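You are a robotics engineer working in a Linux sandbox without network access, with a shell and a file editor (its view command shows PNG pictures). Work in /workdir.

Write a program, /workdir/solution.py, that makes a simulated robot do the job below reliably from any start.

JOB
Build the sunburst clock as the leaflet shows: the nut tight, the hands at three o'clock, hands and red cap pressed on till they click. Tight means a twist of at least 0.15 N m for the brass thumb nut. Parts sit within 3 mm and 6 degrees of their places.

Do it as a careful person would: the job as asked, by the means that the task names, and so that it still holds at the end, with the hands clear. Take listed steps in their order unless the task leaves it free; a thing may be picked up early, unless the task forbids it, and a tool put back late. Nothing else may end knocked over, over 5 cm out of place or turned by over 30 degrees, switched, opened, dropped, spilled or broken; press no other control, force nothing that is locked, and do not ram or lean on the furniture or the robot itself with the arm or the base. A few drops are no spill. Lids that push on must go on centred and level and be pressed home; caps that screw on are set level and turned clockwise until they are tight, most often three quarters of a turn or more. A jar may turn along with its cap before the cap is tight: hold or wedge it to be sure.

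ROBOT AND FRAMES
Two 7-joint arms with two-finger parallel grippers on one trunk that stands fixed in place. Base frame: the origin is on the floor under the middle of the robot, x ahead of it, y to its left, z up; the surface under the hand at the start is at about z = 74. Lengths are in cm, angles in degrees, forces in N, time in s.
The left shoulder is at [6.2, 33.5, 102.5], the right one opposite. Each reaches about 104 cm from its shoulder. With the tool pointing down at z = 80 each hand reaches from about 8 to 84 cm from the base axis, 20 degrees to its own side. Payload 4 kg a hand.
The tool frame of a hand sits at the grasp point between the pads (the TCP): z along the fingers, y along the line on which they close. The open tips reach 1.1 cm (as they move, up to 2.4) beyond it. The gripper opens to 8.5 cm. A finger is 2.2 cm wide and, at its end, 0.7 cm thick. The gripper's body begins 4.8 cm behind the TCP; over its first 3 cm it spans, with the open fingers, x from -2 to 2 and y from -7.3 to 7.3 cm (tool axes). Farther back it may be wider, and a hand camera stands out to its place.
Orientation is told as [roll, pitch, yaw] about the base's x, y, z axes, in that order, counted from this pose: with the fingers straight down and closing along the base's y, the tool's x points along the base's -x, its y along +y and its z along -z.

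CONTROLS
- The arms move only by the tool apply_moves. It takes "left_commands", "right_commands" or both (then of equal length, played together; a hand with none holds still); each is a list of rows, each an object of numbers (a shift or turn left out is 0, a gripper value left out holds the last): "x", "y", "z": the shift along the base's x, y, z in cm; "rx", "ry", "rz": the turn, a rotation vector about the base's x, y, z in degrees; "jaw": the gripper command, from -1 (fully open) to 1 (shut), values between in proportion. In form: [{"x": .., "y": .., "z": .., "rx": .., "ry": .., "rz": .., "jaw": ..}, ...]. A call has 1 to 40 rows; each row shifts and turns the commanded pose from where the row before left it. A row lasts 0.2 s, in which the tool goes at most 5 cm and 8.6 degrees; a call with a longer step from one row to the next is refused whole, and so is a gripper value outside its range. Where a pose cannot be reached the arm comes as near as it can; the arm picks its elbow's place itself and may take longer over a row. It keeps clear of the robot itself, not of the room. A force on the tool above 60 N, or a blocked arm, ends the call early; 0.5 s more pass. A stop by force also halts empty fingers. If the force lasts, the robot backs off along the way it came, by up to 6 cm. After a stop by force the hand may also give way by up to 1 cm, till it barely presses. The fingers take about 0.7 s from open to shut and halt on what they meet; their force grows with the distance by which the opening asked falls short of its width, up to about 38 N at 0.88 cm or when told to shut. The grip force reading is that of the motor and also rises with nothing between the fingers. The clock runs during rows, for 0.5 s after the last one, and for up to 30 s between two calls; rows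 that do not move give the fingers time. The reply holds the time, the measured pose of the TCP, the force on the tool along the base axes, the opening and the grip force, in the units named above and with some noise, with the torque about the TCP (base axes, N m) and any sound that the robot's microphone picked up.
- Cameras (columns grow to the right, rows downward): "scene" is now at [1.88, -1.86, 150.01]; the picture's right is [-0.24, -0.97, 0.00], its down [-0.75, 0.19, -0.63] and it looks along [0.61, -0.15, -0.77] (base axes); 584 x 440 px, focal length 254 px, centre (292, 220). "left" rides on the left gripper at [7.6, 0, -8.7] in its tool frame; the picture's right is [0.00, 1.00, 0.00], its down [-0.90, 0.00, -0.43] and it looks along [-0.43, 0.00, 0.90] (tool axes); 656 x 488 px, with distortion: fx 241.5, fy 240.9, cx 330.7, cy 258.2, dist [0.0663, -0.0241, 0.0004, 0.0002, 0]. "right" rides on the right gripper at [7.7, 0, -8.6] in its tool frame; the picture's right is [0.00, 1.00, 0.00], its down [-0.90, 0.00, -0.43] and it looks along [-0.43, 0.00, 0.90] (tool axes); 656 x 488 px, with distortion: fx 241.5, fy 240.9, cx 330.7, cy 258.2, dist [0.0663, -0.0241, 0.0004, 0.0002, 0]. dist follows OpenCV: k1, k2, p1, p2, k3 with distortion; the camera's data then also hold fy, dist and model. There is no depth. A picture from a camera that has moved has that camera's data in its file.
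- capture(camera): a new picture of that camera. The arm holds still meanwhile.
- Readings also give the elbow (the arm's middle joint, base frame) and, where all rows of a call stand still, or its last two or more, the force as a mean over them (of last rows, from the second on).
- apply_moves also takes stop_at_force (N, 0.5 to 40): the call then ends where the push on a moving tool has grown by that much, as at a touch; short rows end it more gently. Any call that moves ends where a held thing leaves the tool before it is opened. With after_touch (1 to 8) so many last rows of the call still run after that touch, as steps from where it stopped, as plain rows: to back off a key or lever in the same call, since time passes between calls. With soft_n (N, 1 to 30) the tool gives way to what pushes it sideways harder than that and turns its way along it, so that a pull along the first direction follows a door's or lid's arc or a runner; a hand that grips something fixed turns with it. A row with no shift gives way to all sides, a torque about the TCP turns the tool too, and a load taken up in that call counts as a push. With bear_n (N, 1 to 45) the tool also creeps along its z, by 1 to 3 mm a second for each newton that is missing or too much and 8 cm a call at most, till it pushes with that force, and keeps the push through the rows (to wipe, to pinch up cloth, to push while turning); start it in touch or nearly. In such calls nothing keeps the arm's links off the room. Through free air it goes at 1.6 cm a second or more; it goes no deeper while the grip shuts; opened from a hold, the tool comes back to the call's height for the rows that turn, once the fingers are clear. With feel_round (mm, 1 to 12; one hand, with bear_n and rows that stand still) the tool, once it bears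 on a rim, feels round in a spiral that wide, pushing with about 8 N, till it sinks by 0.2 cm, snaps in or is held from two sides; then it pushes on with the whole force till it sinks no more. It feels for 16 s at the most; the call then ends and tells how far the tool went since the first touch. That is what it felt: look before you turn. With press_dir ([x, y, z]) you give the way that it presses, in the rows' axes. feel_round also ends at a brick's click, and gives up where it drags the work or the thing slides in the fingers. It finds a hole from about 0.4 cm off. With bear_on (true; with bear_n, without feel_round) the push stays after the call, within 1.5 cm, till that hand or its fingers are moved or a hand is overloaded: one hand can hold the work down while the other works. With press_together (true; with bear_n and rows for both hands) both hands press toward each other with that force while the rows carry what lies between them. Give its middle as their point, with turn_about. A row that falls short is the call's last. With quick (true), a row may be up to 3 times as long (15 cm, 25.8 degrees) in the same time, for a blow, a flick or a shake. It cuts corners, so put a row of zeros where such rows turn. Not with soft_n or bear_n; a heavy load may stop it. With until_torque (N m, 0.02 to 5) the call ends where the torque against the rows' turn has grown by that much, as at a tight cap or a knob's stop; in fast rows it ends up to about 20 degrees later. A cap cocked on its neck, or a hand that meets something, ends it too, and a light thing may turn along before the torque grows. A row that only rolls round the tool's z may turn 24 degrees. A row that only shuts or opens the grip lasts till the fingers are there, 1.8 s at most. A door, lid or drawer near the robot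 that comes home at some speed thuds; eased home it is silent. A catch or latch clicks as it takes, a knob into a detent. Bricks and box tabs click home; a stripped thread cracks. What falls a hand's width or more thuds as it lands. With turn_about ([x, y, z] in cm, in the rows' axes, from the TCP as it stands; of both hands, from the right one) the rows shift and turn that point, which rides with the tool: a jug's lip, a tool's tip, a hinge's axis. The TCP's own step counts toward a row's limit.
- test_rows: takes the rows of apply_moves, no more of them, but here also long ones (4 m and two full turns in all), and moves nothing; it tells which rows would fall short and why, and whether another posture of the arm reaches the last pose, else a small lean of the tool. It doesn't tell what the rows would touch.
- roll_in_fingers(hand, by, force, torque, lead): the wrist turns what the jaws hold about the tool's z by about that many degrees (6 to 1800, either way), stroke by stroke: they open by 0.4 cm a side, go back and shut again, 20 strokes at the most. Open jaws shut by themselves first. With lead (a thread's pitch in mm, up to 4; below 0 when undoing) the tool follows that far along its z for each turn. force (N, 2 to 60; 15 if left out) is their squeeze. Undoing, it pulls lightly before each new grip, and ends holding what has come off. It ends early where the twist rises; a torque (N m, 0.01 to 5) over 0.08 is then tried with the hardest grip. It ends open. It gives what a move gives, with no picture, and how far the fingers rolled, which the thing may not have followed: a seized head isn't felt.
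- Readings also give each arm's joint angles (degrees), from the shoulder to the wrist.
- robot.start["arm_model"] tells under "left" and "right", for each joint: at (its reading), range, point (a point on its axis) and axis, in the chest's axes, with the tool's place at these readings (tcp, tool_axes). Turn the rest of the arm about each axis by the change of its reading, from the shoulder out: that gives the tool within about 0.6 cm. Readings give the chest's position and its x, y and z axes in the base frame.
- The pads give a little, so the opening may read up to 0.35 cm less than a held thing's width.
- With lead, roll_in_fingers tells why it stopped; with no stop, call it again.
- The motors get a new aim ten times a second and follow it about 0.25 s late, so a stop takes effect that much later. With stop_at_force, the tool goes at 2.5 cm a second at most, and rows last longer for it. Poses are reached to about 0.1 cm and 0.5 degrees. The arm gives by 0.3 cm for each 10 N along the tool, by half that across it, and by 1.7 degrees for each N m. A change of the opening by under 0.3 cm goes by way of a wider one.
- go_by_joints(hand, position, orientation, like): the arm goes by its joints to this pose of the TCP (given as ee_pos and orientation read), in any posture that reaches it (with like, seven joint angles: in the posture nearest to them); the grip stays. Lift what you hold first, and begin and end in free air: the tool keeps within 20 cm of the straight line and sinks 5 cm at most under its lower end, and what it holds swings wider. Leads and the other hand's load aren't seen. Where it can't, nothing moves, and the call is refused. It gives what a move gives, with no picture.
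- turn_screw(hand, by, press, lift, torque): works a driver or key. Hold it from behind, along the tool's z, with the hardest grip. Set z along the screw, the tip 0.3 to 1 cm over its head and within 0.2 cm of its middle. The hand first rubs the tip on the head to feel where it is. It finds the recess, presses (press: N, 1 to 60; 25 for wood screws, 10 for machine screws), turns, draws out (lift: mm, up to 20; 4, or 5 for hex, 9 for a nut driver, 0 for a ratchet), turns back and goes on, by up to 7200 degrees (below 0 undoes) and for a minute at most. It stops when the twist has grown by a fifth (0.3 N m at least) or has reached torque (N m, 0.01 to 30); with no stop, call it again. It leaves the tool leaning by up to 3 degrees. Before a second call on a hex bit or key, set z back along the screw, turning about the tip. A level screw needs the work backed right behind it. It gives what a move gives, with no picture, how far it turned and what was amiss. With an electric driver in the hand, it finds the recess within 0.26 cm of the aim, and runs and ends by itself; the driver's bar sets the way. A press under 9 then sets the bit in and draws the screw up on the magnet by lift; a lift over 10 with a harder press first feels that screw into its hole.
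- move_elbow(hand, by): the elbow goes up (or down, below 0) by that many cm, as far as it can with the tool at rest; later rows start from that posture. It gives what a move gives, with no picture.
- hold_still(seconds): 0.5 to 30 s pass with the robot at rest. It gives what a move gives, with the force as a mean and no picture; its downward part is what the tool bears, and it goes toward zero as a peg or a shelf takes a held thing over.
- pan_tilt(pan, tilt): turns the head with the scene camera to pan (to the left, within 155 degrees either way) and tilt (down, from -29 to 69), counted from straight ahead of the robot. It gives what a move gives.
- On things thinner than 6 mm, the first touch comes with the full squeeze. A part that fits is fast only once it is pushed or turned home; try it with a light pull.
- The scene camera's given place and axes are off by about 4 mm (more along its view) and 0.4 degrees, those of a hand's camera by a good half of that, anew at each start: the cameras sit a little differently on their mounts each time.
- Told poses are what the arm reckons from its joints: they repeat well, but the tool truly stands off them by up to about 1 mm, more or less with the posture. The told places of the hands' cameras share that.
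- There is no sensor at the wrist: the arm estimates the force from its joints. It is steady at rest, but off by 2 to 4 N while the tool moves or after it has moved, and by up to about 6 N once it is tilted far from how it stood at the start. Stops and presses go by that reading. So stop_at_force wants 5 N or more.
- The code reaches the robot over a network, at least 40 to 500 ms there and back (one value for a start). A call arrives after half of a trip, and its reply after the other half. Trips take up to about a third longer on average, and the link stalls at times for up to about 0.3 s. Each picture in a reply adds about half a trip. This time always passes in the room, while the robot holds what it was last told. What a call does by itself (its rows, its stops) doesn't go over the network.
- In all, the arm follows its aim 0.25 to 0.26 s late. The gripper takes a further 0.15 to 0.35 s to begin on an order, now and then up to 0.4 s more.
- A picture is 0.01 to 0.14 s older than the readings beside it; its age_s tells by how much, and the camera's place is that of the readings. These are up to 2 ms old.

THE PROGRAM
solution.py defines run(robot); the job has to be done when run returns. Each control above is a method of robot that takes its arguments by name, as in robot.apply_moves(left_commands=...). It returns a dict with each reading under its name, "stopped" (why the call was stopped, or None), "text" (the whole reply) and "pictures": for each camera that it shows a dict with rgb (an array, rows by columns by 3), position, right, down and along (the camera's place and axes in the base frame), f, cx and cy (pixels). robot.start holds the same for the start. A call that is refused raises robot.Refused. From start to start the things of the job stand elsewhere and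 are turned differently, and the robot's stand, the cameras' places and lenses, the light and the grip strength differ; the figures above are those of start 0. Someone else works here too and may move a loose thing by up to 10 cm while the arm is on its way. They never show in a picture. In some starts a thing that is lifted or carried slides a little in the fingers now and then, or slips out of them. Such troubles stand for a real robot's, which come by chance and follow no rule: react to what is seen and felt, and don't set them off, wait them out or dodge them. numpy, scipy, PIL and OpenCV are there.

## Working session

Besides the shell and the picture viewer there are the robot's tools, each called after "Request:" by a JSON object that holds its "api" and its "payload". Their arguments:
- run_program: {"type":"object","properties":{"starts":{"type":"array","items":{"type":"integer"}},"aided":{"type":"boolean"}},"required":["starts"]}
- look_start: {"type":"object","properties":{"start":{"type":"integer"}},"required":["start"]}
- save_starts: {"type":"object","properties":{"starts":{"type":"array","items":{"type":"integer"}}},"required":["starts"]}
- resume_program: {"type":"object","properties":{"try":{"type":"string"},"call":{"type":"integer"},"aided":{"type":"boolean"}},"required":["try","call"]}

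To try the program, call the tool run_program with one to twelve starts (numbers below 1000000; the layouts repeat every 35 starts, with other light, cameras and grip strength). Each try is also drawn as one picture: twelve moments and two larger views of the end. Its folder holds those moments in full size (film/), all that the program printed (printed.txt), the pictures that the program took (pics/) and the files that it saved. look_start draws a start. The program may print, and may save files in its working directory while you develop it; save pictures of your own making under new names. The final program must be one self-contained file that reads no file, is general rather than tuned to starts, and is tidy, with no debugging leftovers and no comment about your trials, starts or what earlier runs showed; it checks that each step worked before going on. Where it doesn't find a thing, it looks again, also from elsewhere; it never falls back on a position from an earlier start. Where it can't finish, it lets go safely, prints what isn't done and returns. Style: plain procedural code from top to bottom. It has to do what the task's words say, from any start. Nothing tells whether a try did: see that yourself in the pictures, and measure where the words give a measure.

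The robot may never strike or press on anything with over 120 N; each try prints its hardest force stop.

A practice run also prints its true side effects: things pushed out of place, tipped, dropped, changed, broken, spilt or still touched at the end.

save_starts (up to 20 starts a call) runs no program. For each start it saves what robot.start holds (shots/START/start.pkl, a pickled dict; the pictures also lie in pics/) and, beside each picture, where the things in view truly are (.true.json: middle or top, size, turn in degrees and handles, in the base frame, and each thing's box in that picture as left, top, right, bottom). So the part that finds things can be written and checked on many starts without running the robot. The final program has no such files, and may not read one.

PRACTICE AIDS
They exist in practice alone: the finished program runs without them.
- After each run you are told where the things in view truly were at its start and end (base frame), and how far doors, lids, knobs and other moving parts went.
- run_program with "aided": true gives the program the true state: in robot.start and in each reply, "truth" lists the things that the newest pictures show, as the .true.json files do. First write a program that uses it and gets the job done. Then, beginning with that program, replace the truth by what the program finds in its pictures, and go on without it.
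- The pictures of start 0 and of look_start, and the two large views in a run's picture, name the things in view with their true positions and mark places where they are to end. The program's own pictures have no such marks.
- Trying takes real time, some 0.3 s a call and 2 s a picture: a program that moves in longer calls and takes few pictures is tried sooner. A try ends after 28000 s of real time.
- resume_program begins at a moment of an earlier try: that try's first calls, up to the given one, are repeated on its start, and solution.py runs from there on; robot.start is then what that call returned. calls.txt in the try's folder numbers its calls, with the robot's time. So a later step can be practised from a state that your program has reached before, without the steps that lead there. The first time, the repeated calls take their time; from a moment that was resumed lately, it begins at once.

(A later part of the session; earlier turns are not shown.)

```bash
cd /workdir && cat dev/src/b_see.py
```

```text
# ---------------------------------------------------------------- pictures

def make_view(picture):
    u, _, v = np.linalg.svd(np.array([picture["right"], picture["down"], picture["along"]], float))
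    return SimpleNamespace(camera=pose((u @ v).T, picture["position"]), tool=None, width=None,
                           focal=np.array([picture["f"], picture.get("fy", picture["f"])]),
                           centre=np.array([picture["cx"], picture["cy"]]),
                           dist=np.array(picture.get("dist", np.zeros(5)), float),
                           rgb=cv2.GaussianBlur(np.asarray(picture["rgb"], np.float32), (0, 0), 0.6))


def project(view, points):
    """The pixels of points in the base frame."""
    q = (points - view.camera[:3, 3]) @ view.camera[:3, :3]
    x, y = (np.clip(q[..., i] / np.maximum(q[..., 2], 1e-3), -1.8, 1.8) for i in (0, 1))
    k, r2 = view.dist, x * x + y * y
    gain = 1 + r2 * (k[0] + r2 * (k[1] + r2 * k[4]))
    u = x * gain + 2 * k[2] * x * y + k[3] * (r2 + 2 * x * x)
    v = y * gain + 2 * k[3] * x * y + k[2] * (r2 + 2 * y * y)
    return np.where((r2 < 3)[..., None], np.stack([u, v], -1) * view.focal + view.centre, -1e3)


def sample(image, pixels):
    grid = pixels.reshape(len(pixels), -1, 2).astype(np.float32)
    values = cv2.remap(image, grid[..., 0], grid[..., 1], cv2.INTER_LINEAR)
    return values.reshape(pixels.shape[:-1] + image.shape[2:])


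def tip_length(width):
    """How far the finger tips reach beyond the grasp point."""
    return np.interp(width, [2.1, 2.9, 4.25, 6.4, 8.5], [2.4, 2.34, 2.2, 1.77, 1.08])


def in_sight(view, points):
    """Which points are in the picture and not behind the gripper."""
    pixels = project(view, points)
    seen = ((pixels > 6) & (pixels < np.array(view.rgb.shape[1::-1]) - 7)).all(-1)
    if view.tool is not None:
        to_tool = inverse(view.tool)
        eye, q = apply(to_tool, view.camera[:3, 3]), apply(to_tool, points)
        for x in (1.2, 0.4, -0.4, -1.2):
            share = (eye[0] - x) / np.maximum(eye[0] - q[..., 0], 1e-6)
            y = np.abs(eye[1] + share * (q[..., 1] - eye[1])) - view.width / 2
            back = tip_length(view.width) - eye[2] - share * (q[..., 2] - eye[2])
            finger = (back > -0.15) & (y > -0.12 - 0.3 * np.maximum(back - 3.5, 0)) & (y < 1.1 + 1.2 * back)
            seen &= (share >= 1) | ~(finger | (back > tip_length(view.width) + 3.2))
    return seen


def board_raster(step, half, z=0.0):
    x, y = np.meshgrid(np.arange(-half[0], half[0] + 0.01, step), np.arange(-half[1], half[1] + 0.01, step))
    return apply(S.board, np.stack([x, y, np.full_like(x, z)], -1))


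def sort_colours(view):
    """Balance the picture on the board's blue and rate each pixel for the colours of the kit."""
    spots = board_raster(1.0, BOARD_HALF - 1)
    colours = sample(view.rgb, project(view, spots))[in_sight(view, spots)]
    colours = colours[colours[:, 1] > 1.08 * colours[:, 0] + 3]
    light = np.median(colours[:, 1]) if len(colours) > 20 else 150.0
    colours = colours[colours.max(1) < 245]
    gain = BOARD_HUE / np.median(colours / colours[:, 1:2], 0) if len(colours) > 20 else np.ones(3)
    burnt = ramp(view.rgb.max(2), 243, 254)
    balanced = view.rgb * (1 + (1 - burnt[..., None]) * (gain - 1))
    hue, sat, value = cv2.split(cv2.cvtColor(balanced.astype(np.float32), cv2.COLOR_RGB2HSV))
    sat = sat * value / (value + 6)

    def near(middle, half):
        return ramp(np.abs(wrap(hue - middle)), half + 6, half - 6)

    vivid = ramp(sat * (1 + 1.2 * burnt), 0.14, 0.26)
    warm = near(45, 22)
    gold = warm * ramp(sat, 0.48, 0.62)
    white = (1 - vivid) * ramp(value / light, 0.5, 0.95)
    glare = (1 - vivid) * ramp(value / min(1.6 * light, 250), 0.8, 1)
    tones = {"blue": near(200, 35) * vivid, "gold": gold, "white": white,
             "brass": np.minimum(0.55 * warm * vivid + 0.45 * gold + glare, 1),
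             "purple": near(283, 32) * ramp(sat, 0.15, 0.3),
             "red": near(355, 18) * ramp(sat, 0.2, 0.4),
             "dark": np.maximum((1 - vivid) * ramp(value / light, 1.7, 0.5), ramp(value / light, 0.3, 0.15))}
    tones["black"] = tones["dark"] / (1 + 3 * value / light)
    view.tones = {colour: tone.astype(np.float32) for colour, tone in tones.items()}


# ---------------------------------------------------------------- fitting poses to pictures

def peak_of(curve, score):
    """For each row, the best index by score, and the curve's peak there to a fraction of a step."""
    rows, i = np.arange(len(curve)), score[:, 1:-1].argmax(1) + 1
    before, at, after = curve[rows, i - 1], curve[rows, i], curve[rows, i + 1]
    return i, np.clip(0.5 * (before - after) / np.minimum(before - 2 * at + after, -1e-9), -1, 1)


def fit_pose(find_marks, T, pivot, spread, reaches):
    """Move T so that its marks fall on what the pictures show; spread tells how far it may be off.

    find_marks(T, reach) lists (view, points, normals in the picture, gaps in pixels, weights).
    """
    total, prior = np.zeros(6), np.asarray(spread, float) ** -2
    for reach in reaches:
        rows, gaps, weights = [np.zeros((0, 6))], [[]], [[]]
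        for view, points, normals, gap, weight in find_marks(nudged(T, total, pivot), reach):
            pixels = project(view, points)
            slope = np.stack([((project(view, points + 0.01 * e) - pixels) * normals).sum(1) * 100
                              for e in np.eye(3)], 1)
            rows.append(np.c_[slope, np.radians(np.cross(points - pivot - total[:3], slope))])
            gaps.append(gap)
            weights.append(weight)
        J, gaps, weights = np.vstack(rows), np.concatenate(gaps), np.concatenate(weights)
        step = np.zeros(6)
        for scale in reach * np.array([1, 0.6, 0.4, 0.3, 0.3]):
            weighted = J.T * (2 * weights / (1 + ((J @ step - gaps) / scale) ** 2))
            step = np.linalg.solve(weighted @ J + np.diag(prior), weighted @ gaps - prior * total)
        total += step
    return nudged(T, total, pivot)


def grid_marks(view, board, reach):
    """Where the board's grid lines are seen, up to reach / 10 cm from where they are expected."""
    lines = [(x, y, 1, 0) for x in range(-40, 41, 2) for y in range(-14, 15, 2)]
    lines = np.array(lines + [(x, y, 0, 1) for x in range(-39, 40, 2) for y in range(-15, 16, 2)], float)
    points = apply(board, np.c_[lines[:, :2] * GRID, np.zeros(len(lines))])
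    across = lines[:, 2:] @ board[:3, :2].T
    along = np.cross(board[:3, 2], across)
    pixels = project(view, points)
    normals = unit(project(view, points + 0.1 * along) - pixels)[:, ::-1] * [1, -1]
    zoom = ((project(view, points + 0.1 * across) - pixels) * normals).sum(1) * 10
    use = in_sight(view, points) & (np.abs(zoom) > 5)
    if not use.any():
        return []
    points, across, along, normals, zoom = (a[use] for a in (points, across, along, normals, zoom))
    offsets = np.linspace(-0.92, 0.92, 47)
    patch = project(view, points[:, None, None] + across[:, None, None] * offsets[:, None, None]
                    + along[:, None, None] * np.linspace(-0.7, 0.7, 7)[:, None])
    shade = np.log(sample(view.rgb, patch)[..., :2].sum(-1) + 5).mean(2)
    ridge = ndimage.gaussian_filter1d(shade, 1.1) - ndimage.gaussian_filter1d(shade, 4.5, mode="nearest")
    on_board = ndimage.minimum_filter1d(sample(view.tones["blue"], patch).mean(2), 11) > 0.6
    crest = ridge == ndimage.maximum_filter1d(ridge, 3)
    score = ridge * (on_board & crest & (np.abs(offsets) <= reach / 10))
    i, fraction = peak_of(ridge, score)
    return [(view, points, normals, (offsets[i] + 0.04 * fraction) * zoom, 1.0 * (score.max(1) > 0.012))]


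def locate_camera(view, spread):
    """Correct the camera's pose by the grid. Returns how many pieces of line agree with it."""
    seen = fit_pose(lambda T, reach: grid_marks(view, T, reach), S.board, view.camera[:3, 3],
                    [spread] * 3 + [1.5 * spread] * 3, (7, 4, 2) if spread > 0.3 else (5, 2))
    view.camera = S.board @ inverse(seen) @ view.camera
    return sum(weight[np.abs(gap) < 0.8].sum() for *_, gap, weight in grid_marks(view, S.board, 2))


def outline(view, T, kind, points):
    """Evenly spaced points on the outline of one shape, with their outward normals in the picture."""
    points = apply(T, points)
    if kind == "solid":
        points = points[cv2.convexHull(project(view, points).astype(np.float32), returnPoints=False).ravel()]
    points = np.r_[points, points[:1]]
    pixels = project(view, points)
    sides = np.diff(pixels, axis=0)
    outward = np.sign((pixels[:-1, 0] * sides[:, 1] - pixels[:-1, 1] * sides[:, 0]).sum())
    lengths = np.linalg.norm(sides, axis=1) + 1e-9
    ends = np.cumsum(lengths)
    total = ends[-2] if kind == "open" else ends[-1]
    count = int(np.clip(total / 2.5, 8, 200))
    at = (np.arange(count) + 0.5) * total / count
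    i = np.searchsorted(ends, at)
    spaced = points[i + 1] + ((ends[i] - at) / lengths[i])[:, None] * (points[i] - points[i + 1])
    return spaced, unit(sides[i])[:, ::-1] * [1, -1] * outward * (-1 if kind == "hole" else 1)


def edge_marks(views, shapes, T, reach):
    """For each shape and view, the edges found within reach pixels of the outline."""
    marks = []
    offsets = np.arange(-np.ceil(reach) - 3, np.ceil(reach) + 3.5)
    for view in views:
        for kind, colour, points in shapes:
            if not in_sight(view, apply(T, points)).any():
                continue
            points, normals = outline(view, T, kind, points)
            use = in_sight(view, points)
            if not use.any():
                continue
            points, normals = points[use], normals[use]
            patch = (project(view, points)[:, None, None] + normals[:, None, None] * offsets[:, None, None]
                     + (normals[:, ::-1] * [1, -1])[:, None, None] * np.array([[-1], [0], [1]]))
            rgb = sample(view.rgb, patch).mean(2)
            change = ndimage.gaussian_filter1d(rgb - 0.55 * rgb.mean(2, keepdims=True), 0.8, 1, 1, mode="nearest")
            edge = np.linalg.norm(change, axis=2) / (rgb.mean((1, 2))[:, None] + 25)
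            tone = sample(view.tones[colour], patch).mean(2)
            light = rgb.sum(2) + 1
            if kind == "hole":
                tone = tone * light / light.max(1, keepdims=True)
            elif colour == "dark":
                tone = tone * (light.min(1, keepdims=True) + 30) / (light + 30)
            inner, outer = np.roll(tone, 2, 1), np.roll(tone, -2, 1)
            likely = np.clip(2.5 * (inner - outer), 0, 1) * 0.7 + 0.3 * ramp(inner, 0.1, 0.5)
            crest = edge == ndimage.maximum_filter1d(edge, 3)
            weight = np.tanh(edge / 0.06) * likely * crest * (np.abs(offsets) <= reach)
            i, fraction = peak_of(edge, weight * np.exp(-0.5 * (offsets / reach) ** 2))
            marks.append((view, points, normals, offsets[i] + fraction, weight[np.arange(len(i)), i]))
    return marks


def match(name, views, T):
    """How well the part at this pose agrees with the views, from 0 to 1, in the worst of them."""
    hidden = ("flat", "hole") if 60 < tilt_of(T) < 120 else ("hole",) * bool(on_shaft(T))
    shapes = [shape for shape in PARTS[name].shapes if shape[0] not in hidden]
    scores = []
    for view in views:
        marks = edge_marks([view], shapes, T, 2)
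        rated = [weight * np.exp(-0.5 * (gap / 1.2) ** 2) for *_, gap, weight in marks]
        count = sum(len(r) for r in rated)
        whole = sum(len(outline(view, T, kind, points)[0]) for kind, _, points in shapes) if count else 1
        scores.append(sum(r.sum() for r in rated) / max(count, 0.45 * whole))
    return min(scores)


def refine(name, views, T, spread, reaches=(6, 4, 3, 2, 2)):
    """Fit the part's outline to the views. Returns its pose and how well it matches."""
    part = PARTS[name]
    fitted = fit_pose(lambda at, reach: edge_marks(views, part.shapes, at, reach), T,
                      apply(T, [0, 0, part.height / 2]), spread, reaches)
    if not part.marks:
        fitted = fitted @ level_pose(0, 0, 0, -yaw_of(inverse(T) @ fitted))
    return fitted, match(name, views, fitted)


def match_of(fit):
    return fit[1]


LYING = (1, 1, 0.001, 0.01, 0.01, 15)  # spreads for a part that lies flat at a known height
SLIDING = (0.2, 0.2, 0.7, 0.01, 0.01, 15)  # for one that sits level on the shaft at some height
FREE = (1, 1, 0.7, 20, 20, 20)


def refine_turned(name, views, T, pivot, spread):
    """As refine, for a part that may have swung about this point by up to 36 degrees."""
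    part = PARTS[name]
    if not part.marks:
        return refine(name, views, T, spread)
    marks = np.vstack([points for _, weight, points in part.marks if weight > 0])

    def rating(fit):
        return fit[1] * (0.3 + np.mean([in_sight(view, apply(fit[0], marks)) for view in views]))

    starts = [nudged(T, np.r_[0, 0, 0, a * T[:3, 2]], pivot) for a in range(-36, 37, 4 if part.plate else 6)]
    return max((refine(name, views, start, spread) for start in starts), key=rating)


def best_yaw(name, view, T):
    """Turn the part about its own axis so that its marks fit the picture."""
    if not PARTS[name].marks:
        return T
    yaws = np.arange(0, 360, 3)
    axes = T[:3, :3] @ turn(yaws[:, None] * [0, 0, 1])
    score = 0
    for colour, weight, points in PARTS[name].marks:
        spots = np.einsum("nij,kj->nki", axes, points) + T[:3, 3]
        tone = sample(view.tones[colour], project(view, spots)) * in_sight(view, spots)
        score = score + weight * tone.mean(1)
    return T @ level_pose(0, 0, 0, yaws[ndimage.gaussian_filter1d(score, 1, mode="wrap").argmax()])


def quarter_turn(views, T, z, rate):
    """Turn T by quarters so that the pin's place rates best; also returns by how much it wins."""
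    scores = np.zeros(4)
    for view in views:
        for i, (x, y) in enumerate(PIN * QUARTERS):
            spots = apply(T, np.stack([circle(0.1, z, x, y), circle(0.55, z, x, y)]))
            scores[i] += rate(view, project(view, spots)) * in_sight(view, spots).all() / len(views)
    return T @ level_pose(0, 0, 0, -90 * scores.argmax()), np.diff(np.sort(scores))[-1]


def hole_darkness(view, pixels):
    middle, around = sample(view.rgb[..., 0], pixels).mean(1) + 10
    return 1 - middle / around


def pin_shine(view, pixels):
    return sample(view.tones["brass"], pixels)[0].mean()


def on_shaft(T):
    return "movement" in S.where and apart(T, S.where["movement"]) < 0.6


def beyond_edge(point):
    """How far a point lies outside the board, and the level way outward from there."""
    local = apply(inverse(S.board), point)[:2]
    beyond = np.abs(local) - BOARD_HALF
    way = np.sign(local) * unit(np.maximum(beyond, 1e-3 * (beyond == beyond.max())))
    return beyond @ np.abs(way), S.board[:3, :2] @ way


def height_at(points, margin=0.0, skip=None):
    """Top of the table and of the known things within the margin of these points."""
    x, y, _ = np.moveaxis(apply(inverse(S.board), points), -1, 0)
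    over_board = (np.abs(x) < BOARD_HALF[0] + 0.1) & (np.abs(y) < BOARD_HALF[1] + 0.1)
    leaflet = (np.abs(x) < 30 + margin) * (TABLE_TOP + 2 * (y + margin - 19.5))
    top = np.maximum(np.where(over_board, BOARD_TOP, TABLE_TOP), leaflet)
    for name, T in S.where.items():
        for bump_x, bump_y, radius, height in PARTS[name].bumps if name != skip else []:
            bump = apply(T, [bump_x, bump_y, height])
            near = np.hypot(points[..., 0] - bump[0], points[..., 1] - bump[1]) < radius + margin
            top = np.maximum(top, near * (max(bump[2], T[2, 3]) + radius * np.linalg.norm(T[2, :2])))
    return top


def resting_place(name, view, point):
    """Where the part lies whose top is seen in line with this point: on the clock, board or table."""
    eye, part = view.camera[:3, 3], PARTS[name]

    def lying_at(z):
        place = eye + (point - eye) * (z + part.height - eye[2]) / (point[2] - eye[2])
        return level_pose(*place[:2], z, yaw_of(S.board))

    levels = [(part.seat, 0.6)] if "movement" in S.where else []
    levels += [(PARTS[n].seat + 0.5, PARTS[n].span - 1) for n in ("face", "sunburst") if n in S.done and n != name]
    for height, radius in levels:
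        if apart(lying_at(BOARD_TOP + height), S.where["movement"]) < radius:
            return lying_at(BOARD_TOP + height)
    return lying_at(BOARD_TOP if beyond_edge(point)[0] < part.radius / 2 else TABLE_TOP)


def tipped(name, T):
    """The part at this place, tipped over the board's edge with its rim on the table."""
    radius, tilts = PARTS[name].radius, np.radians(np.arange(1, 50, 0.2))
    beyond, outward = beyond_edge(T[:3, 3])
    tilt = tilts[np.abs(radius * np.sin(tilts) + beyond * np.tan(tilts) - BOARD_TOP + TABLE_TOP).argmin()]
    axes = turn(np.cross([0, 0, np.degrees(tilt)], outward)) @ turn([0, 0, yaw_of(T)])
    return pose(axes, [*T[:2, 3], TABLE_TOP + radius * np.sin(tilt)])


def away_from_clock(T):
    return unit((T - S.where["movement"])[:3, 3] * [1, 1, 0])


def on_rim(name, centre, yaw):
    """The part standing on its rim, with its x axis up."""
    axes = turn(yaw * UP) @ turn([0, -90, 0])
    return pose(axes, centre - axes @ [0, 0, PARTS[name].height / 2])


def tumbled(name, view, T):
    """Other ways in which a part seen at the flat pose T may lie: propped on the clock, or on its rim."""
    part, eye = PARTS[name], view.camera[:3, 3]
    sight = apply(T, [0, 0, part.height / 2]) - eye

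    def in_line(z):
        return eye + sight * (z - eye[2]) / sight[2]

    if part.plate:
        return [pose(turn(tilt * np.cross(UP, away_from_clock(T))) @ T[:3, :3],
                     in_line(BOARD_TOP + part.span * np.sin(np.radians(tilt)))) for tilt in (10, 20, 30)]
    if part.marks or apart(T, S.where["movement"]) < PARTS["sunburst"].span:
        return []
    return [on_rim(name, in_line(T[2, 3] + part.radius), yaw) for yaw in range(0, 180, 30)]


def detect(name, view):
    """Look for a part in the whole picture. Returns its rough pose and its match."""
    part, step = PARTS[name], 0.5 if PARTS[name].radius > 2 else 0.2
    spots = board_raster(step, BOARD_HALF + [9, 5], part.height)
    seen = in_sight(view, spots) & (np.linalg.norm(spots - view.camera[:3, 3], axis=-1) < 55)
    seen = seen.astype(np.float32)
    tone = sample(view.tones[part.colour], project(view, spots)) * seen
    inner = part.span - 1 if name == "sunburst" else part.radius + 0.45
    n = int((inner + 1) / step) + 1
    radius = step * np.hypot(*np.mgrid[-n:n + 1, -n:n + 1])
    contrast = 0
    for sign, kernel in ((1, radius < part.radius), (-1, (radius > inner) & (radius < inner + 1))):
        kernel = (kernel / kernel.sum()).astype(np.float32)
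        sums = [cv2.filter2D(a, -1, kernel, borderType=cv2.BORDER_CONSTANT) for a in (tone, seen)]
        contrast = contrast + sign * sums[0] / np.maximum(sums[1], 0.7 if sign > 0 else 0.2)
    peaks = np.argwhere((contrast == ndimage.maximum_filter(contrast, n)) & (contrast > 0.12))
    peaks = sorted(peaks, key=lambda p: -contrast[tuple(p)])[:3 if part.radius > 2 else 10]
    starts = [resting_place(name, view, spots[tuple(peak)]) for peak in peaks]
    if name in ORDER and name in S.where and on_shaft(S.where[name]):
        starts.append(seat_of(name))
    rival = {"hour": "minute", "minute": "hour"}.get(name)
    best = None, 0.0
    for start in starts:
        T, score = refine(name, [view], best_yaw(name, view, start), LYING)
        if S.troubles and score < 0.55:
            fits = [refine(name, [view], best_yaw(name, view, other), FREE, (12, 9, 6, 4, 3, 2, 2))
                    for other in tumbled(name, view, start)]
            T, score = max([(T, score)] + [fit for fit in fits if fit[1] > max(score + 0.15, 0.45)], key=match_of)
        score *= in_sight(view, apply(T, circle(part.radius, part.height))).mean() ** 0.5
        if not on_shaft(T) and height_at(T[:3, 3], 0.3, name) > max(T[2, 3], BOARD_TOP) + 0.3:
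            score *= 0.5
        if score > best[1]:
            if not rival or refine(rival, [view], best_yaw(rival, view, start), LYING)[1] < score:
                best = T, score
    return best


def measure(name, views, sightings):
    """The part's pose from two views in which it was sighted, however it lies, and its match."""
    part = PARTS[name]
    middle = np.array([0, 0, part.height / 2])
    eyes = [view.camera[:3, 3] for view in views]
    ways = [unit(apply(T, 1.4 * middle) - eye) for T, eye in zip(sightings, eyes)]
    across = [np.eye(3) - np.outer(way, way) for way in ways]
    centre = np.linalg.solve(sum(across), sum(a @ eye for a, eye in zip(across, eyes))) - 0.4 * middle
    fits = [refine(name, views, T, LYING) for T in sightings]
    if abs(beyond_edge(centre)[0]) < part.radius + 1:
        yaw = yaw_of(max(fits, key=match_of)[0])
        on_board, on_table = (refine(name, views, level_pose(*centre[:2], z, yaw), LYING)
                              for z in (BOARD_TOP, TABLE_TOP))
        on_edge = level_pose(*centre, yaw), 0
        for _ in range(3):
            on_edge = refine(name, views, tipped(name, on_edge[0]), LYING)
        fits = [fit for fit, low, high in ((on_board, -99, 0.1), (on_edge, -0.4, part.radius),
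                                           (on_table, part.radius - 0.12, 99))
                if low < beyond_edge(fit[0][:3, 3])[0] < high] or fits
    T, score = max(fits, key=match_of)
    if on_shaft(T) and not part.plate:
        T, score = refine(name, views, level_pose(*centre[:2], centre[2] - middle[2], yaw_of(T)), SLIDING)
    elif score < 0.5 or part.plate or tilt_of(T) > 60:
        tilts = [30 * turn(a * UP)[0] for a in range(0, 360, 60) if not part.plate]
        axes = [turn(tilt) @ turn(yaw_of(T) * UP) for tilt in [[0, 0, 0]] + tilts]
        if part.pointer is not None:
            axes.append(axes[0] @ turn(180 * turn(part.pointer * UP)[:, 0]))
        starts = [T, *sightings] + [pose(R, centre - R @ middle) for R in axes]
        free = max((refine(name, views, start, FREE) for start in starts), key=match_of)
        if free[1] > score + (0.12 if tilt_of(T) < 3 else 0):
            T, score = free
    if S.troubles and not part.marks and not on_shaft(T):
        centre[2] = height_at(centre, skip=name) + part.radius
        standing = max((refine(name, views, on_rim(name, centre, yaw), LYING) for yaw in range(0, 360, 30)),
                       key=match_of)
        if standing[1] > score + 0.16 * (score > 0.6) or tilt_of(T) > 60:
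            T, score = standing
    if name == "sunburst":
        T, lead = quarter_turn(views, T, 0.5, hole_darkness)
        score *= lead > 0.08
    return T, score


def board_in(view):
    """The board's rough pose in a picture of the whole scene, and the share of it that shows."""
    x, y = np.meshgrid(np.arange(160), np.arange(-130, 130))
    spots = np.stack([x, y, np.full(x.shape, BOARD_TOP)], -1)
    colours = sample(view.rgb / view.rgb.mean((0, 1)), project(view, spots))
    tint = (colours[..., 2] - colours[..., 0]) / (colours[..., 2] + colours[..., 0] + 0.1)
    blue_not_wood = (ramp(tint, 0.07, 0.15) - ramp(-tint, 0.07, 0.15)).astype(np.float32)
    around = np.moveaxis(np.mgrid[-50:51, -50:51][::-1], 0, -1)
    best = None, 0.0
    for yaw in range(-180, 0):
        beyond = (np.abs(around @ turn([0, 0, yaw])[:2, :2]) - BOARD_HALF).max(-1)
        kernel = (1.5 * ramp(beyond, 0.5, -0.5) - 0.5 * (beyond < 3)).astype(np.float32)
        scores = cv2.filter2D(blue_not_wood, -1, kernel, borderType=cv2.BORDER_CONSTANT) / (4 * BOARD_HALF.prod())
        if scores.max() > best[1]:
            best = level_pose(*spots.reshape(-1, 3)[scores.argmax()], yaw), scores.max()
    if best[0] is not None and best[0][:2, 1] @ best[0][:2, 3] < 0:
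        return best[0] @ level_pose(0, 0, 0, 180), best[1]
    return best
```

```bash
cd /workdir/dev && sed -e 's/for cs in .*:/for cs in ((232,235),(238,241),(256,259),(501,504)):/' t45.py > t46.py && python3 t46.py; cat src/c_arm.py; cat > /workdir/solution.py <<'E'
def run(robot):
    print(robot.start["text"][:1200])
    robot.capture(camera="right")
E
```

```text
(232, 235) [-0.05  0.03  0.26] 0.61 [np.float64(0.69), np.float64(0.61)]
   detect [(array([-0.07, -0.13, -0.  ]), np.float64(0.78)), (array([-0.17,  0.15, -0.  ]), np.float64(0.71))]
   measure [-0.05  0.04  0.24] 0 0.62
(238, 241) [-0.04  0.    0.12] 0.59 [np.float64(0.8), np.float64(0.59)]
   detect [(array([-0.06, -0.1 , -0.  ]), np.float64(0.84)), (array([-0.18,  0.13, -0.  ]), np.float64(0.69))]
   measure [-0.04 -0.    0.12] 0 0.59
(256, 259) [-0.02 -0.04  0.25] 0.58 [np.float64(0.75), np.float64(0.58)]
   detect [(array([-0.05, -0.14, -0.  ]), np.float64(0.82)), (array([-0.15,  0.09, -0.  ]), np.float64(0.71))]
   measure [-0.02 -0.05  0.23] 0 0.57
(501, 504) [-0.04  0.02  0.29] 0.64 [np.float64(0.75), np.float64(0.64)]
   detect [(array([-0.08, -0.11, -0.  ]), np.float64(0.83)), (array([-0.16,  0.14, -0.  ]), np.float64(0.74))]
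   measure [-0.03  0.02  0.32] 0 0.63


# ---------------------------------------------------------------- moving the arm in use

SHOULDER = {"left": np.array([6.2, 33.5, 102.5]), "right": np.array([6.2, -33.5, 102.5])}
SIDE = {"left": -1, "right": 1}
UPPER_ARM, FOREARM, WRIST_TO_TOOL = 42.1, 31.4, 30.95
WRIST_DISCS = np.array([(-4, 0, -8, 6), (-5, 0, -14, 6), (-6, 0, -22, 7)])  # under a strongly leaning hand
OPEN = 8.5
OUT_OF_REACH = "the arm does not get there"


def reading(name):
    return np.array(S.reply[f"{S.hand}_{name}"])


def told_tool():
    axes = Rotation.from_euler("xyz", reading("orientation"), degrees=True).as_matrix()
    return pose(axes @ DOWN, reading("ee_pos"))


def tool():
    return S.drift[S.hand] @ told_tool()


def load_pose():
    return tool() @ S.hold


def posture(hand, T):
    """For tool poses T: the wrist's distance and bearing from the shoulder, its roll and its bend."""
    wrist = T[..., :3, 3] - WRIST_TO_TOOL * T[..., :3, 2] - SHOULDER[hand]
    reach, bearing = np.linalg.norm(wrist, axis=-1), np.arctan2(wrist[..., 1], wrist[..., 0])
    cosine = (reach ** 2 + FOREARM ** 2 - UPPER_ARM ** 2) / (2 * reach * FOREARM)
    slope = np.arcsin(wrist[..., 2] / reach) - np.arccos(np.clip(cosine, -1, 1))
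    forearm = np.stack([np.cos(slope) * np.cos(bearing), np.cos(slope) * np.sin(bearing), np.sin(slope)], -1)
    roll = wrap(SIDE[hand] * (yaw_of(T[..., :3, :3] @ DOWN) - np.degrees(bearing)), 180)
    return reach, np.degrees(bearing), roll, np.degrees(np.arccos((forearm * T[..., :3, 2]).sum(-1)))


def strain(hand, T):
    """How near the tool poses are to the arm's limits; infinite beyond them."""
    reach, _, roll, bend = posture(hand, T)
    nearness = ramp(reach, 69, 71.5) + 2 * ramp(np.abs(roll - 180), 115, 155) + ramp(bend, 100, 108)
    return np.where((reach > 30) & (reach < 71.5) & (np.abs(roll - 180) < 155) & (bend < 108), nearness, np.inf)


def gripper_discs(width):
    """Level discs (x, y, z and radius in the tool's frame) that cover the gripper from below."""
    half, tip = width / 2, tip_length(width)
    finger = np.array([(x, half + 0.4, tip, 0.55) for x in (-1.1, 0, 1.1)]
                      + [(0, half + 1, tip - 1.5, 1.3), (0, half + 2.5, tip - 3.2, 1.7), (0, 5.5, -4, 2.3)])
    return np.r_[finger, finger * [1, -1, 1, 1], [(0, 0, -4.6, 2.5), (4, 0, -5.8, 3), (7.6, 0, -6.5, 3.5)]]


def part_discs(name, T):
    """The same for a part at the pose T."""
    bumps = np.array(PARTS[name].bumps)
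    return np.c_[apply(T, bumps[:, :3] * [1, 1, 0]), bumps[:, 2]]


def carried(T, discs):
    return np.einsum("...ij,kj->...ki", T[..., :3, :3], discs[:, :3]) + T[..., None, :3, 3]


def clearance(T, discs, margin=0.0, skip=None):
    """The least height of the discs over what stands under them, for poses T."""
    points = carried(T, discs)
    return (points[..., 2] - height_at(points, discs[:, 3] + margin, skip)).min(-1)


def poses_between(start, goal, step, swing):
    """Tool poses in steps of at most step cm and swing degrees; the wrist rolls the way it can."""
    (_, bearing, roll, _), (_, goal_bearing, goal_roll, _) = posture(S.hand, start), posture(S.hand, goal)
    yaws = np.array([bearing + SIDE[S.hand] * wrap(roll, reading("joint angles")[6] + 180),
                     goal_bearing + SIDE[S.hand] * goal_roll])
    leans = [turn_of(T[:3, :3] @ DOWN @ turn(-yaw * UP)) for T, yaw in zip((start, goal), yaws)]
    angle = abs(yaws[1] - yaws[0]) + np.linalg.norm(leans[1] - leans[0])
    count = int(max(np.linalg.norm((goal - start)[:3, 3]) / step, angle / swing)) + 2
    axes = turn(np.linspace(*leans, count)) @ turn(np.linspace(*yaws, count)[:, None] * UP) @ DOWN
    return pose(axes, np.linspace(start[:3, 3], goal[:3, 3], count))


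def aimed():
    return S.drift[S.hand] @ S.aim[S.hand]


def note(reply, anew=False):
    """Keep a reply and the pose that the arm is holding to. Tells what ended the call early."""
    S.reply, S.heard = reply, S.heard + str(reply.get("heard") or "")
    told = told_tool()
    step = np.r_[(told - S.aim[S.hand])[:3, 3], turn_of(told[:3, :3] @ S.aim[S.hand][:3, :3].T)]
    short = not anew and (np.linalg.norm(step[:3]) > 0.5 or np.linalg.norm(step[3:]) > 2)
    stopped = reply["stopped"] or (OUT_OF_REACH if short else None)
    S.aim[S.hand] = told if anew or stopped else nudged(S.aim[S.hand], 0.25 * step, told[:3, 3])
    return stopped


def send(rows, **options):
    stopped = note(S.robot.apply_moves(**{f"{S.hand}_commands": rows}, **options))
    if S.load and reading("grip_width") < 0.3:
        name, S.where[S.load], S.load = S.load, load_pose(), None
        raise Trouble(f"the {PARTS[name].title} slipped out of the fingers")
    return stopped


def follow(way, width=None, **limits):
    """Move the tool through these poses. Tells why it stopped early, if it did."""
    way = list(inverse(S.drift[S.hand]) @ np.array(way))
    while way:
        rows, aim = [], S.aim[S.hand]
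        for T in way[:38]:
            shift, spin = np.round([(T - aim)[:3, 3], turn_of(T[:3, :3] @ aim[:3, :3].T)], 2)
            aim = pose(turn(spin) @ aim[:3, :3], aim[:3, 3] + shift)
            rows.append(dict(zip(("x", "y", "z", "rx", "ry", "rz"), np.r_[shift, spin].tolist())))
        if width is not None:
            rows[0]["jaw"] = 1 - 2 * width / OPEN
        S.aim[S.hand], way = aim, way[38:]
        stopped = send(rows + [{}, {}], **limits)
        if stopped:
            return stopped


def move(goal, step=1.0, swing=4.0, **limits):
    return follow(poses_between(aimed(), goal, step, swing)[1:], **limits)


def set_fingers(width):
    send([{"jaw": 1 - 2 * width / OPEN}])


def travel(goal, width=None):
    """Go to the goal over whatever stands in the way; a load is carried slowly and low."""
    step, swing, height = (1.5, 5, 1.2) if S.load else (3.3, 8, 3)
    discs = np.r_[gripper_discs(reading("grip_width")), gripper_discs(width or reading("grip_width"))]
    if S.load:
        discs = np.r_[discs, part_discs(S.load, S.hold)]
        height += PARTS[S.load].radius * np.linalg.norm(load_pose()[2, :2])
    for _ in range(2):
        way = poses_between(aimed(), goal, step, swing)
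        lifts = np.maximum(height - clearance(way, discs, 2.0, S.load), BOARD_TOP + 2.4 + height - way[:, 2, 3])
        lifts = ndimage.maximum_filter1d(np.maximum(lifts, 0), 3)
        index = np.arange(len(way))
        lifts = (lifts - 0.9 * step * np.abs(index[:, None] - index)).max(1)
        rise = [raised(way[0], z) for z in np.linspace(0, lifts[0], int(lifts[0] / step) + 2)[1:]]
        sink = [raised(goal, z) for z in np.linspace(lifts[-1], 0, int(lifts[-1] / step) + 2)]
        across = [raised(T, z) for T, z in zip(way, lifts)]
        stopped = follow(rise + across + sink) if width is None else follow(rise) or follow(across + sink, width)
        if stopped != OUT_OF_REACH:
            break
    if stopped:
        raise Trouble(stopped)


def rest_pose(hand):
    return pose(turn(SIDE[hand] * 90 * UP) @ DOWN, SHOULDER[hand] + [38, -12 * SIDE[hand], -4])


def unfold():
    """Bring the arm to its rest pose with the elbow up, however it stood."""
    rest = rest_pose(S.hand)
    _, bearing, roll, _ = posture(S.hand, rest)
    joints = [float(SIDE[S.hand] * bearing), 16, 0, 100, 0, 64, float(roll - 180)]
    try:
        note(S.robot.go_by_joints(hand=S.hand, position=rest[:3, 3].tolist(), like=joints,
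                                  orientation=[0, 0, float(yaw_of(rest[:3, :3] @ DOWN))]), True)
    except S.robot.Refused:
        move(rest, 4, 8)
```

Request:
{"api": "resume_program", "payload": {"try": "054_start70024", "call": 251}}

```text
start 70024: the program ran to its end; ended at 687 s after 1 calls; force stops 0; side effects: clock rosette is still touched; picture: runs/056_start70024/film.png
truly, at the start (base frame, cm): gold sunburst middle [98.7, 5.1, 75.7], turned -134.0 degrees; marble clock face middle [65.5, -29.5, 75.7], turned -77.0 degrees; purple spacer ring middle [45.1, -35.9, 75.2], turned 22.0 degrees; brass thumb nut middle [43.7, -50.4, 74.4], turned -161.0 degrees; short hour hand middle [48.6, -16.8, 75.2], turned -9.0 degrees; long minute hand middle [49.2, -25.8, 75.2], turned -164.0 degrees; red shaft cap middle [46.7, -30.9, 75.4], turned 133.0 degrees; blue project board middle [71.1, -14.5, 75.0], turned -135.0 degrees; clock movement middle [72.5, -15.9, 78.3], turned -135.0 degrees
truly, at the end (base frame, cm): gold sunburst middle [72.5, -16.0, 77.3], turned -136.0 degrees; marble clock face middle [72.5, -16.0, 77.8], turned -136.0 degrees; purple spacer ring middle [72.5, -16.0, 77.8], turned 19.0 degrees; brass thumb nut middle [72.5, -16.0, 78.7], turned 180.0 degrees; short hour hand middle [48.6, -16.8, 75.2], turned -9.0 degrees; long minute hand middle [49.3, -25.8, 75.2], turned -164.0 degrees; red shaft cap middle [46.7, -30.9, 75.4], turned 133.0 degrees; clock movement middle [72.5, -16.0, 78.3], turned -135.0 degrees; blue project board middle [71.1, -14.5, 75.0], turned -135.0 degrees; clock leaflet middle [100.0, -28.0, 87.3], turned -140.0 degrees
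t: 687.0
left_ee_pos: [44.25, 45.47, 98.47]
left_orientation: [0.1, -0.1, -90.2]
left_force: [0.4, -0.3, 1.2]
left_mean force: [0.31, -0.24, 1.21]
left_moment: [0.03, 0.08, -0.13]
left_grip_width: 8.53
left_gripper_force: 0.2
left_joint angles: [-8.8, 16.2, 12.4, 99.4, -4.0, 64.8, -67.4]
left_elbow: [17.61, 35.39, 142.79]
right_ee_pos: [72.37, -16.0, 80.33]
right_orientation: [-0.1, -0.1, -145.1]
right_force: [0.5, 0.9, 0.0]
right_mean force: [0.45, 0.53, 0.08]
right_moment: [0.22, 0.31, 0.1]
right_grip_width: 3.07
right_gripper_force: 26.8
right_joint angles: [13.1, 65.8, -3.7, 40.0, 3.5, 74.4, 19.2]
right_elbow: [43.51, -24.79, 119.81]
right joints allow a turn about the tool's z of: [210.0, -170.0]
chest position: [0.02, 0.0, 102.47]
chest axes: [[1.0, 0.0, 0.0], [0.0, 1.0, 0.0], [0.0, 0.0, 1.0]]
head pan, tilt: [-18.0, 49.3]
```

```bash
cd /workdir && cp dev/final_051.py solution.py && grep -E "calibrate|take_hold|check_load|is_seated|find_mov" runs/055_start70024/log.txt | sed -E 's/ +/ /g' | cut -c1-230; sed -n 1,200p dev/src/a_head.py | grep -n -E "nut|ring|THREAD|BOARD_TOP|GRID" 
```

```text
 13 37 calibrate -> right bias [ 0.02 -0.02 -0.02] 0.13 mount [-0.1 -0.26 0.43] [-0.34 -0.11 -0.04]
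 13 37 find_movement -> [ 72.49 -15.9 78.3 ] yaw -135.0 tilt 0.0 | true [72.5, -15.9, 78.3] -135.0 0 err [-0.01 0. -0. ] q 0.59 board yaw -135.0
 33 85 take_hold -> w 1.27 q 0.81 drift [-0.05 0.01 0.01]
 34 85 check_load -> [ 65.6 -29.46 75.7 ] yaw -76.8 tilt 0.1 | true [65.6, -29.5, 75.7] -77.0 0 err [-0. 0.04 0. ] q 0.76 h [-0. 0.02 2.55] d [-0.02 -0. -0.01]
 36 90 check_load -> [ 59.7 -31.46 76.67] yaw -76.8 tilt 0.3 | true [59.7, -31.5, 76.6] -77.0 0 err [0. 0.04 0.07] q 0.77 h [-0. 0.02 2.55] d [-0.05 0.01 0.01]
 55 134 calibrate -> left bias [ 0.05 0.07 -0.01] 0.04 mount [-0.19 -0.21 0.1 ] [-0.12 0.16 0.03]
 66 158 take_hold -> w 1.55 q 0.73 drift [ 0.02 -0.05 -0. ]
 67 158 check_load -> [98.77 5.09 75.6 ] yaw -133.7 tilt 0.0 | true [98.7, 5.1, 75.7] -134.0 0 err [ 0.07 -0.01 -0.1 ] q 0.73 h [-0.96 0.01 2.88] d [ 0.05 -0.06 0.02]
 84 214 take_hold -> w 1.61 q 0.75 drift [ 0.05 -0.05 0.01]
 85 214 check_load -> [93.04 0.81 75.62] yaw -130.7 tilt 0.1 | true [93.0, 0.8, 75.7] -131.0 0 err [ 0.04 0.01 -0.08] q 0.76 h [-0.86 0.01 2.86] d [ 0.03 -0.06 -0.01]
 87 222 check_load -> [ 72.39 -15.81 83.07] yaw -134.8 tilt 0.1 | true [72.4, -15.8, 83.1] -135.0 0 err [-0.01 -0.01 -0.03] q 0.73 h [-0.87 0.01 2.87] d [ 0. -0.01 -0. ]
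 90 229 check_load -> [ 72.49 -15.86 78.9 ] yaw -134.8 tilt 0.6 | true [72.4, -15.9, 78.9] -135.0 1 err [ 0.09 0.04 -0. ] q 0.72 h [-0.87 0.01 2.85] d [0. 0.01 0.01]
100 249 is_seated -> True [ 72.48 -15.98 77.21] yaw -134.9 tilt 0.1 | true [72.5, -16.0, 77.3] -135.0 0 err [-0.02 0.02 -0.09] q 0.77
111 275 take_hold -> w 1.27 q 0.81 drift [-0.03 0.02 0.01]
112 275 check_load -> [ 59.74 -31.46 75.7 ] yaw -76.6 tilt 0.0 | true [59.7, -31.5, 75.7] -77.0 0 err [ 0.04 0.04 -0. ] q 0.77 h [-0.03 0.02 2.46] d [-0.06 0.03 0. ]
114 282 check_load -> [ 72.5 -16. 82.68] yaw -134.3 tilt 4.7 | true [72.5, -16.0, 82.6] -134.0 5 err [ 0. -0. 0.08] q 0.72 h [-0.07 0.02 2.46] d [ 0.01 -0. 0.01]
116 285 check_load -> [ 72.43 -15.94 83.14] yaw -134.7 tilt 0.1 | true [72.4, -15.9, 83.1] -135.0 0 err [ 0.03 -0.04 0.04] q 0.74 h [-0.07 0.02 2.46] d [-0.02 -0.01 -0.01]
119 292 check_load -> [ 72.47 -15.98 78.88] yaw -134.7 tilt 0.2 | true [72.4, -16.0, 78.8] -135.0 0 err [0.07 0.02 0.08] q 0.70 h [-0.07 0.02 2.45] d [-0.01 -0.02 0. ]
129 311 is_seated -> True [ 72.5 -15.93 77.85] yaw -136.5 tilt 0.1 | true [72.5, -15.9, 77.8] -136.0 0 err [ 0. -0.03 0.05] q 0.81
140 338 take_hold -> w 3.16 q 0.82 drift [-0.06 0.08 -0. ]
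141 338 check_load -> [ 45.16 -35.91 75.22] yaw -134.9 tilt 0.1 | true [45.1, -35.9, 75.2] 22.0 0 err [ 0.06 -0.01 0.02] q 0.70 h [0.03 0.02 2.48] d [-0.05 0.09 -0. ]
143 345 check_load -> [ 72.53 -15.99 82.69] yaw -135.0 tilt 0.1 | true [72.5, -16.0, 82.7] 32.0 0 err [ 0.03 0.01 -0.01] q 0.76 h [0.02 0.02 2.49] d [ 0. -0.02 0.02]
153 367 is_seated -> True [ 72.54 -15.89 77.82] yaw -135.0 tilt 0.0 | true [72.5, -15.9, 77.8] 30.0 0 err [0.04 0.01 0.02] q 0.81
164 391 take_hold -> w 2.39 q 0.81 drift [-0.06 0.08 0.02]
165 391 check_load -> [ 43.73 -50.38 74.42] yaw -135.0 tilt 0.0 | true [43.7, -50.4, 74.5] -161.0 0 err [ 0.03 0.02 -0.08] q 0.79 h [-0.01 0.01 2.58] d [-0.09 0.12 -0.01]
167 400 check_load -> [ 72.63 -15.99 82.7 ] yaw -135.0 tilt 0.0 | true [72.6, -16.0, 82.7] -161.0 0 err [0.03 0.01 0. ] q 0.78 h [0. 0.02 2.58] d [ 0.02 -0.02 0.03]
169 402 check_load -> [ 72.57 -15.86 82.71] yaw -135.0 tilt 0.0 | true [72.6, -15.9, 82.7] -161.0 0 err [-0.03 0.04 0.01] q 0.77 h [0.01 0.02 2.57] d [-0. -0.02 -0.02]
258 708 is_seated -> True [ 72.47 -15.94 78.94] yaw -135.0 tilt 0.0 | true [72.5, -15.9, 78.7] 180.0 0 err [-0.03 -0.04 0.24] q 0.61
275 745 take_hold -> w 1.61 q 0.77 drift [-0. 0.1 0.02]
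276 745 check_load -> [ 48.66 -16.81 75.18] yaw -8.6 tilt 0.0 | true [48.6, -16.8, 75.2] -9.0 1 err [ 0.06 -0.01 -0.02] q 0.74 h [0.01 0.04 2.62] d [ 0.01 0.07 -0.02]
278 753 check_load -> [ 71.47 -16.96 82.64] yaw -137.0 tilt 0.3 | true [71.4, -17.0, 82.7] -137.0 1 err [ 0.07 0.04 -0.06] q 0.90 h [-0.04 0.03 2.64] d [ 0.06 -0.04 0.02]
281 758 check_load -> [ 71.43 -16.83 80.46] yaw -136.0 tilt 0.2 | true [71.4, -16.9, 80.5] -137.0 1 err [ 0.03 0.07 -0.04] q 0.77 h [-0.05 0.03 2.65] d [ 0.05 -0.05 0.01]
291 779 is_seated -> True [ 71.45 -16.91 79.77] yaw -137.4 tilt 0.0 | true [71.4, -16.9, 79.8] -137.0 0 err [ 0.05 -0.01 -0.03] q 0.68
302 801 take_hold -> w 1.61 q 0.82 drift [0. 0.05 0.02]
303 801 check_load -> [ 49.3 -25.76 75.19] yaw -164.4 tilt 0.0 | true [49.3, -25.8, 75.2] -165.0 0 err [ 0. 0.04 -0.01] q 0.69 h [0. 0.02 2.57] d [ 0.01 0.05 -0.01]
305 808 check_load -> [ 73.99 -17.62 82.65] yaw -136.7 tilt 0.1 | true [74.0, -17.7, 82.7] -137.0 1 err [-0.01 0.08 -0.05] q 0.83 h [-0.03 0.02 2.59] d [ 0.03 -0.03 -0.02]
308 812 check_load -> [ 74.04 -17.59 81.34] yaw -136.7 tilt 0.1 | true [74.1, -17.6, 81.4] -137.0 1 err [-0.06 0.01 -0.06] q 0.71 h [-0.03 0.02 2.61] d [ 0.03 -0.02 0.02]
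318 832 is_seated -> True [ 74.05 -17.61 80.68] yaw -136.1 tilt 0.0 | true [74.0, -17.6, 80.7] -136.0 0 err [ 0.05 -0.01 -0.02] q 0.73
329 855 take_hold -> w 1.49 q 0.93 drift [-0.04 0.08 0.02]
330 855 check_load -> [ 46.82 -30.89 75.36] yaw -135.0 tilt 0.0 | true [46.8, -30.9, 75.4] 133.0 0 err [ 0.02 0.01 -0.04] q 0.97 h [0.02 0.01 2.61] d [-0.04 0.07 -0. ]
332 862 check_load -> [ 72.5 -16.07 82.86] yaw -136.6 tilt 0.1 | true [72.5, -16.1, 82.9] 131.0 0 err [-0. 0.03 -0.04] q 0.87 h [0.03 0. 2.63] d [ 0.03 -0.02 0.01]
343 884 is_seated -> True [ 72.5 -15.98 81.65] yaw -136.5 tilt 0.0 | true [72.5, -16.0, 81.7] 131.0 0 err [-0. 0.02 -0.05] q 0.90
349 896 is_seated -> True [ 72.52 -15.96 77.23] yaw -136.7 tilt 0.2 | true [72.5, -16.0, 77.3] -137.0 0 err [ 0.02 0.04 -0.07] q 0.77
349 896 is_seated -> True [ 72.56 -15.93 77.86] yaw -137.2 tilt 0.1 | true [72.5, -15.9, 77.8] -137.0 0 err [ 0.06 -0.03 0.06] q 0.82
349 896 is_seated -> True [ 71.47 -16.91 79.79] yaw -137.3 tilt 0.0 | true [71.5, -16.9, 79.8] -137.0 0 err [-0.03 -0.01 -0.01] q 0.35
349 896 is_seated -> True [ 74.05 -17.61 80.67] yaw -136.2 tilt 0.0 | true [74.0, -17.6, 80.7] -136.0 0 err [ 0.05 -0.01 -0.03] q 0.53
101:BOARD_TOP = 74.8
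104:GRID = np.array([0.9973, 0.9945])  # the lines lie two such units apart
109:THREAD = 0.75  # the nut meets the thread this far above its seat
153:def kit_plate(title, colour, radius, seat, rim, bumps, stud_ring, stud_radius, stud_colours):
155:    studs = stud_ring * QUARTERS
193:    "ring": kit_part("purple ring", "purple", 1.6, 0.8, 2.6, 0.44),
194:    "nut": kit_part("thumb nut", "brass", 1.19, 0.9, 3.4, 0.4,
197:    "minute": kit_hand("minute hand", 5.45, 0.2, 90, [(0.9, 0.23), (2.4, 0.23), (3.3, 0.43), (5.27, 0.03)]),
```

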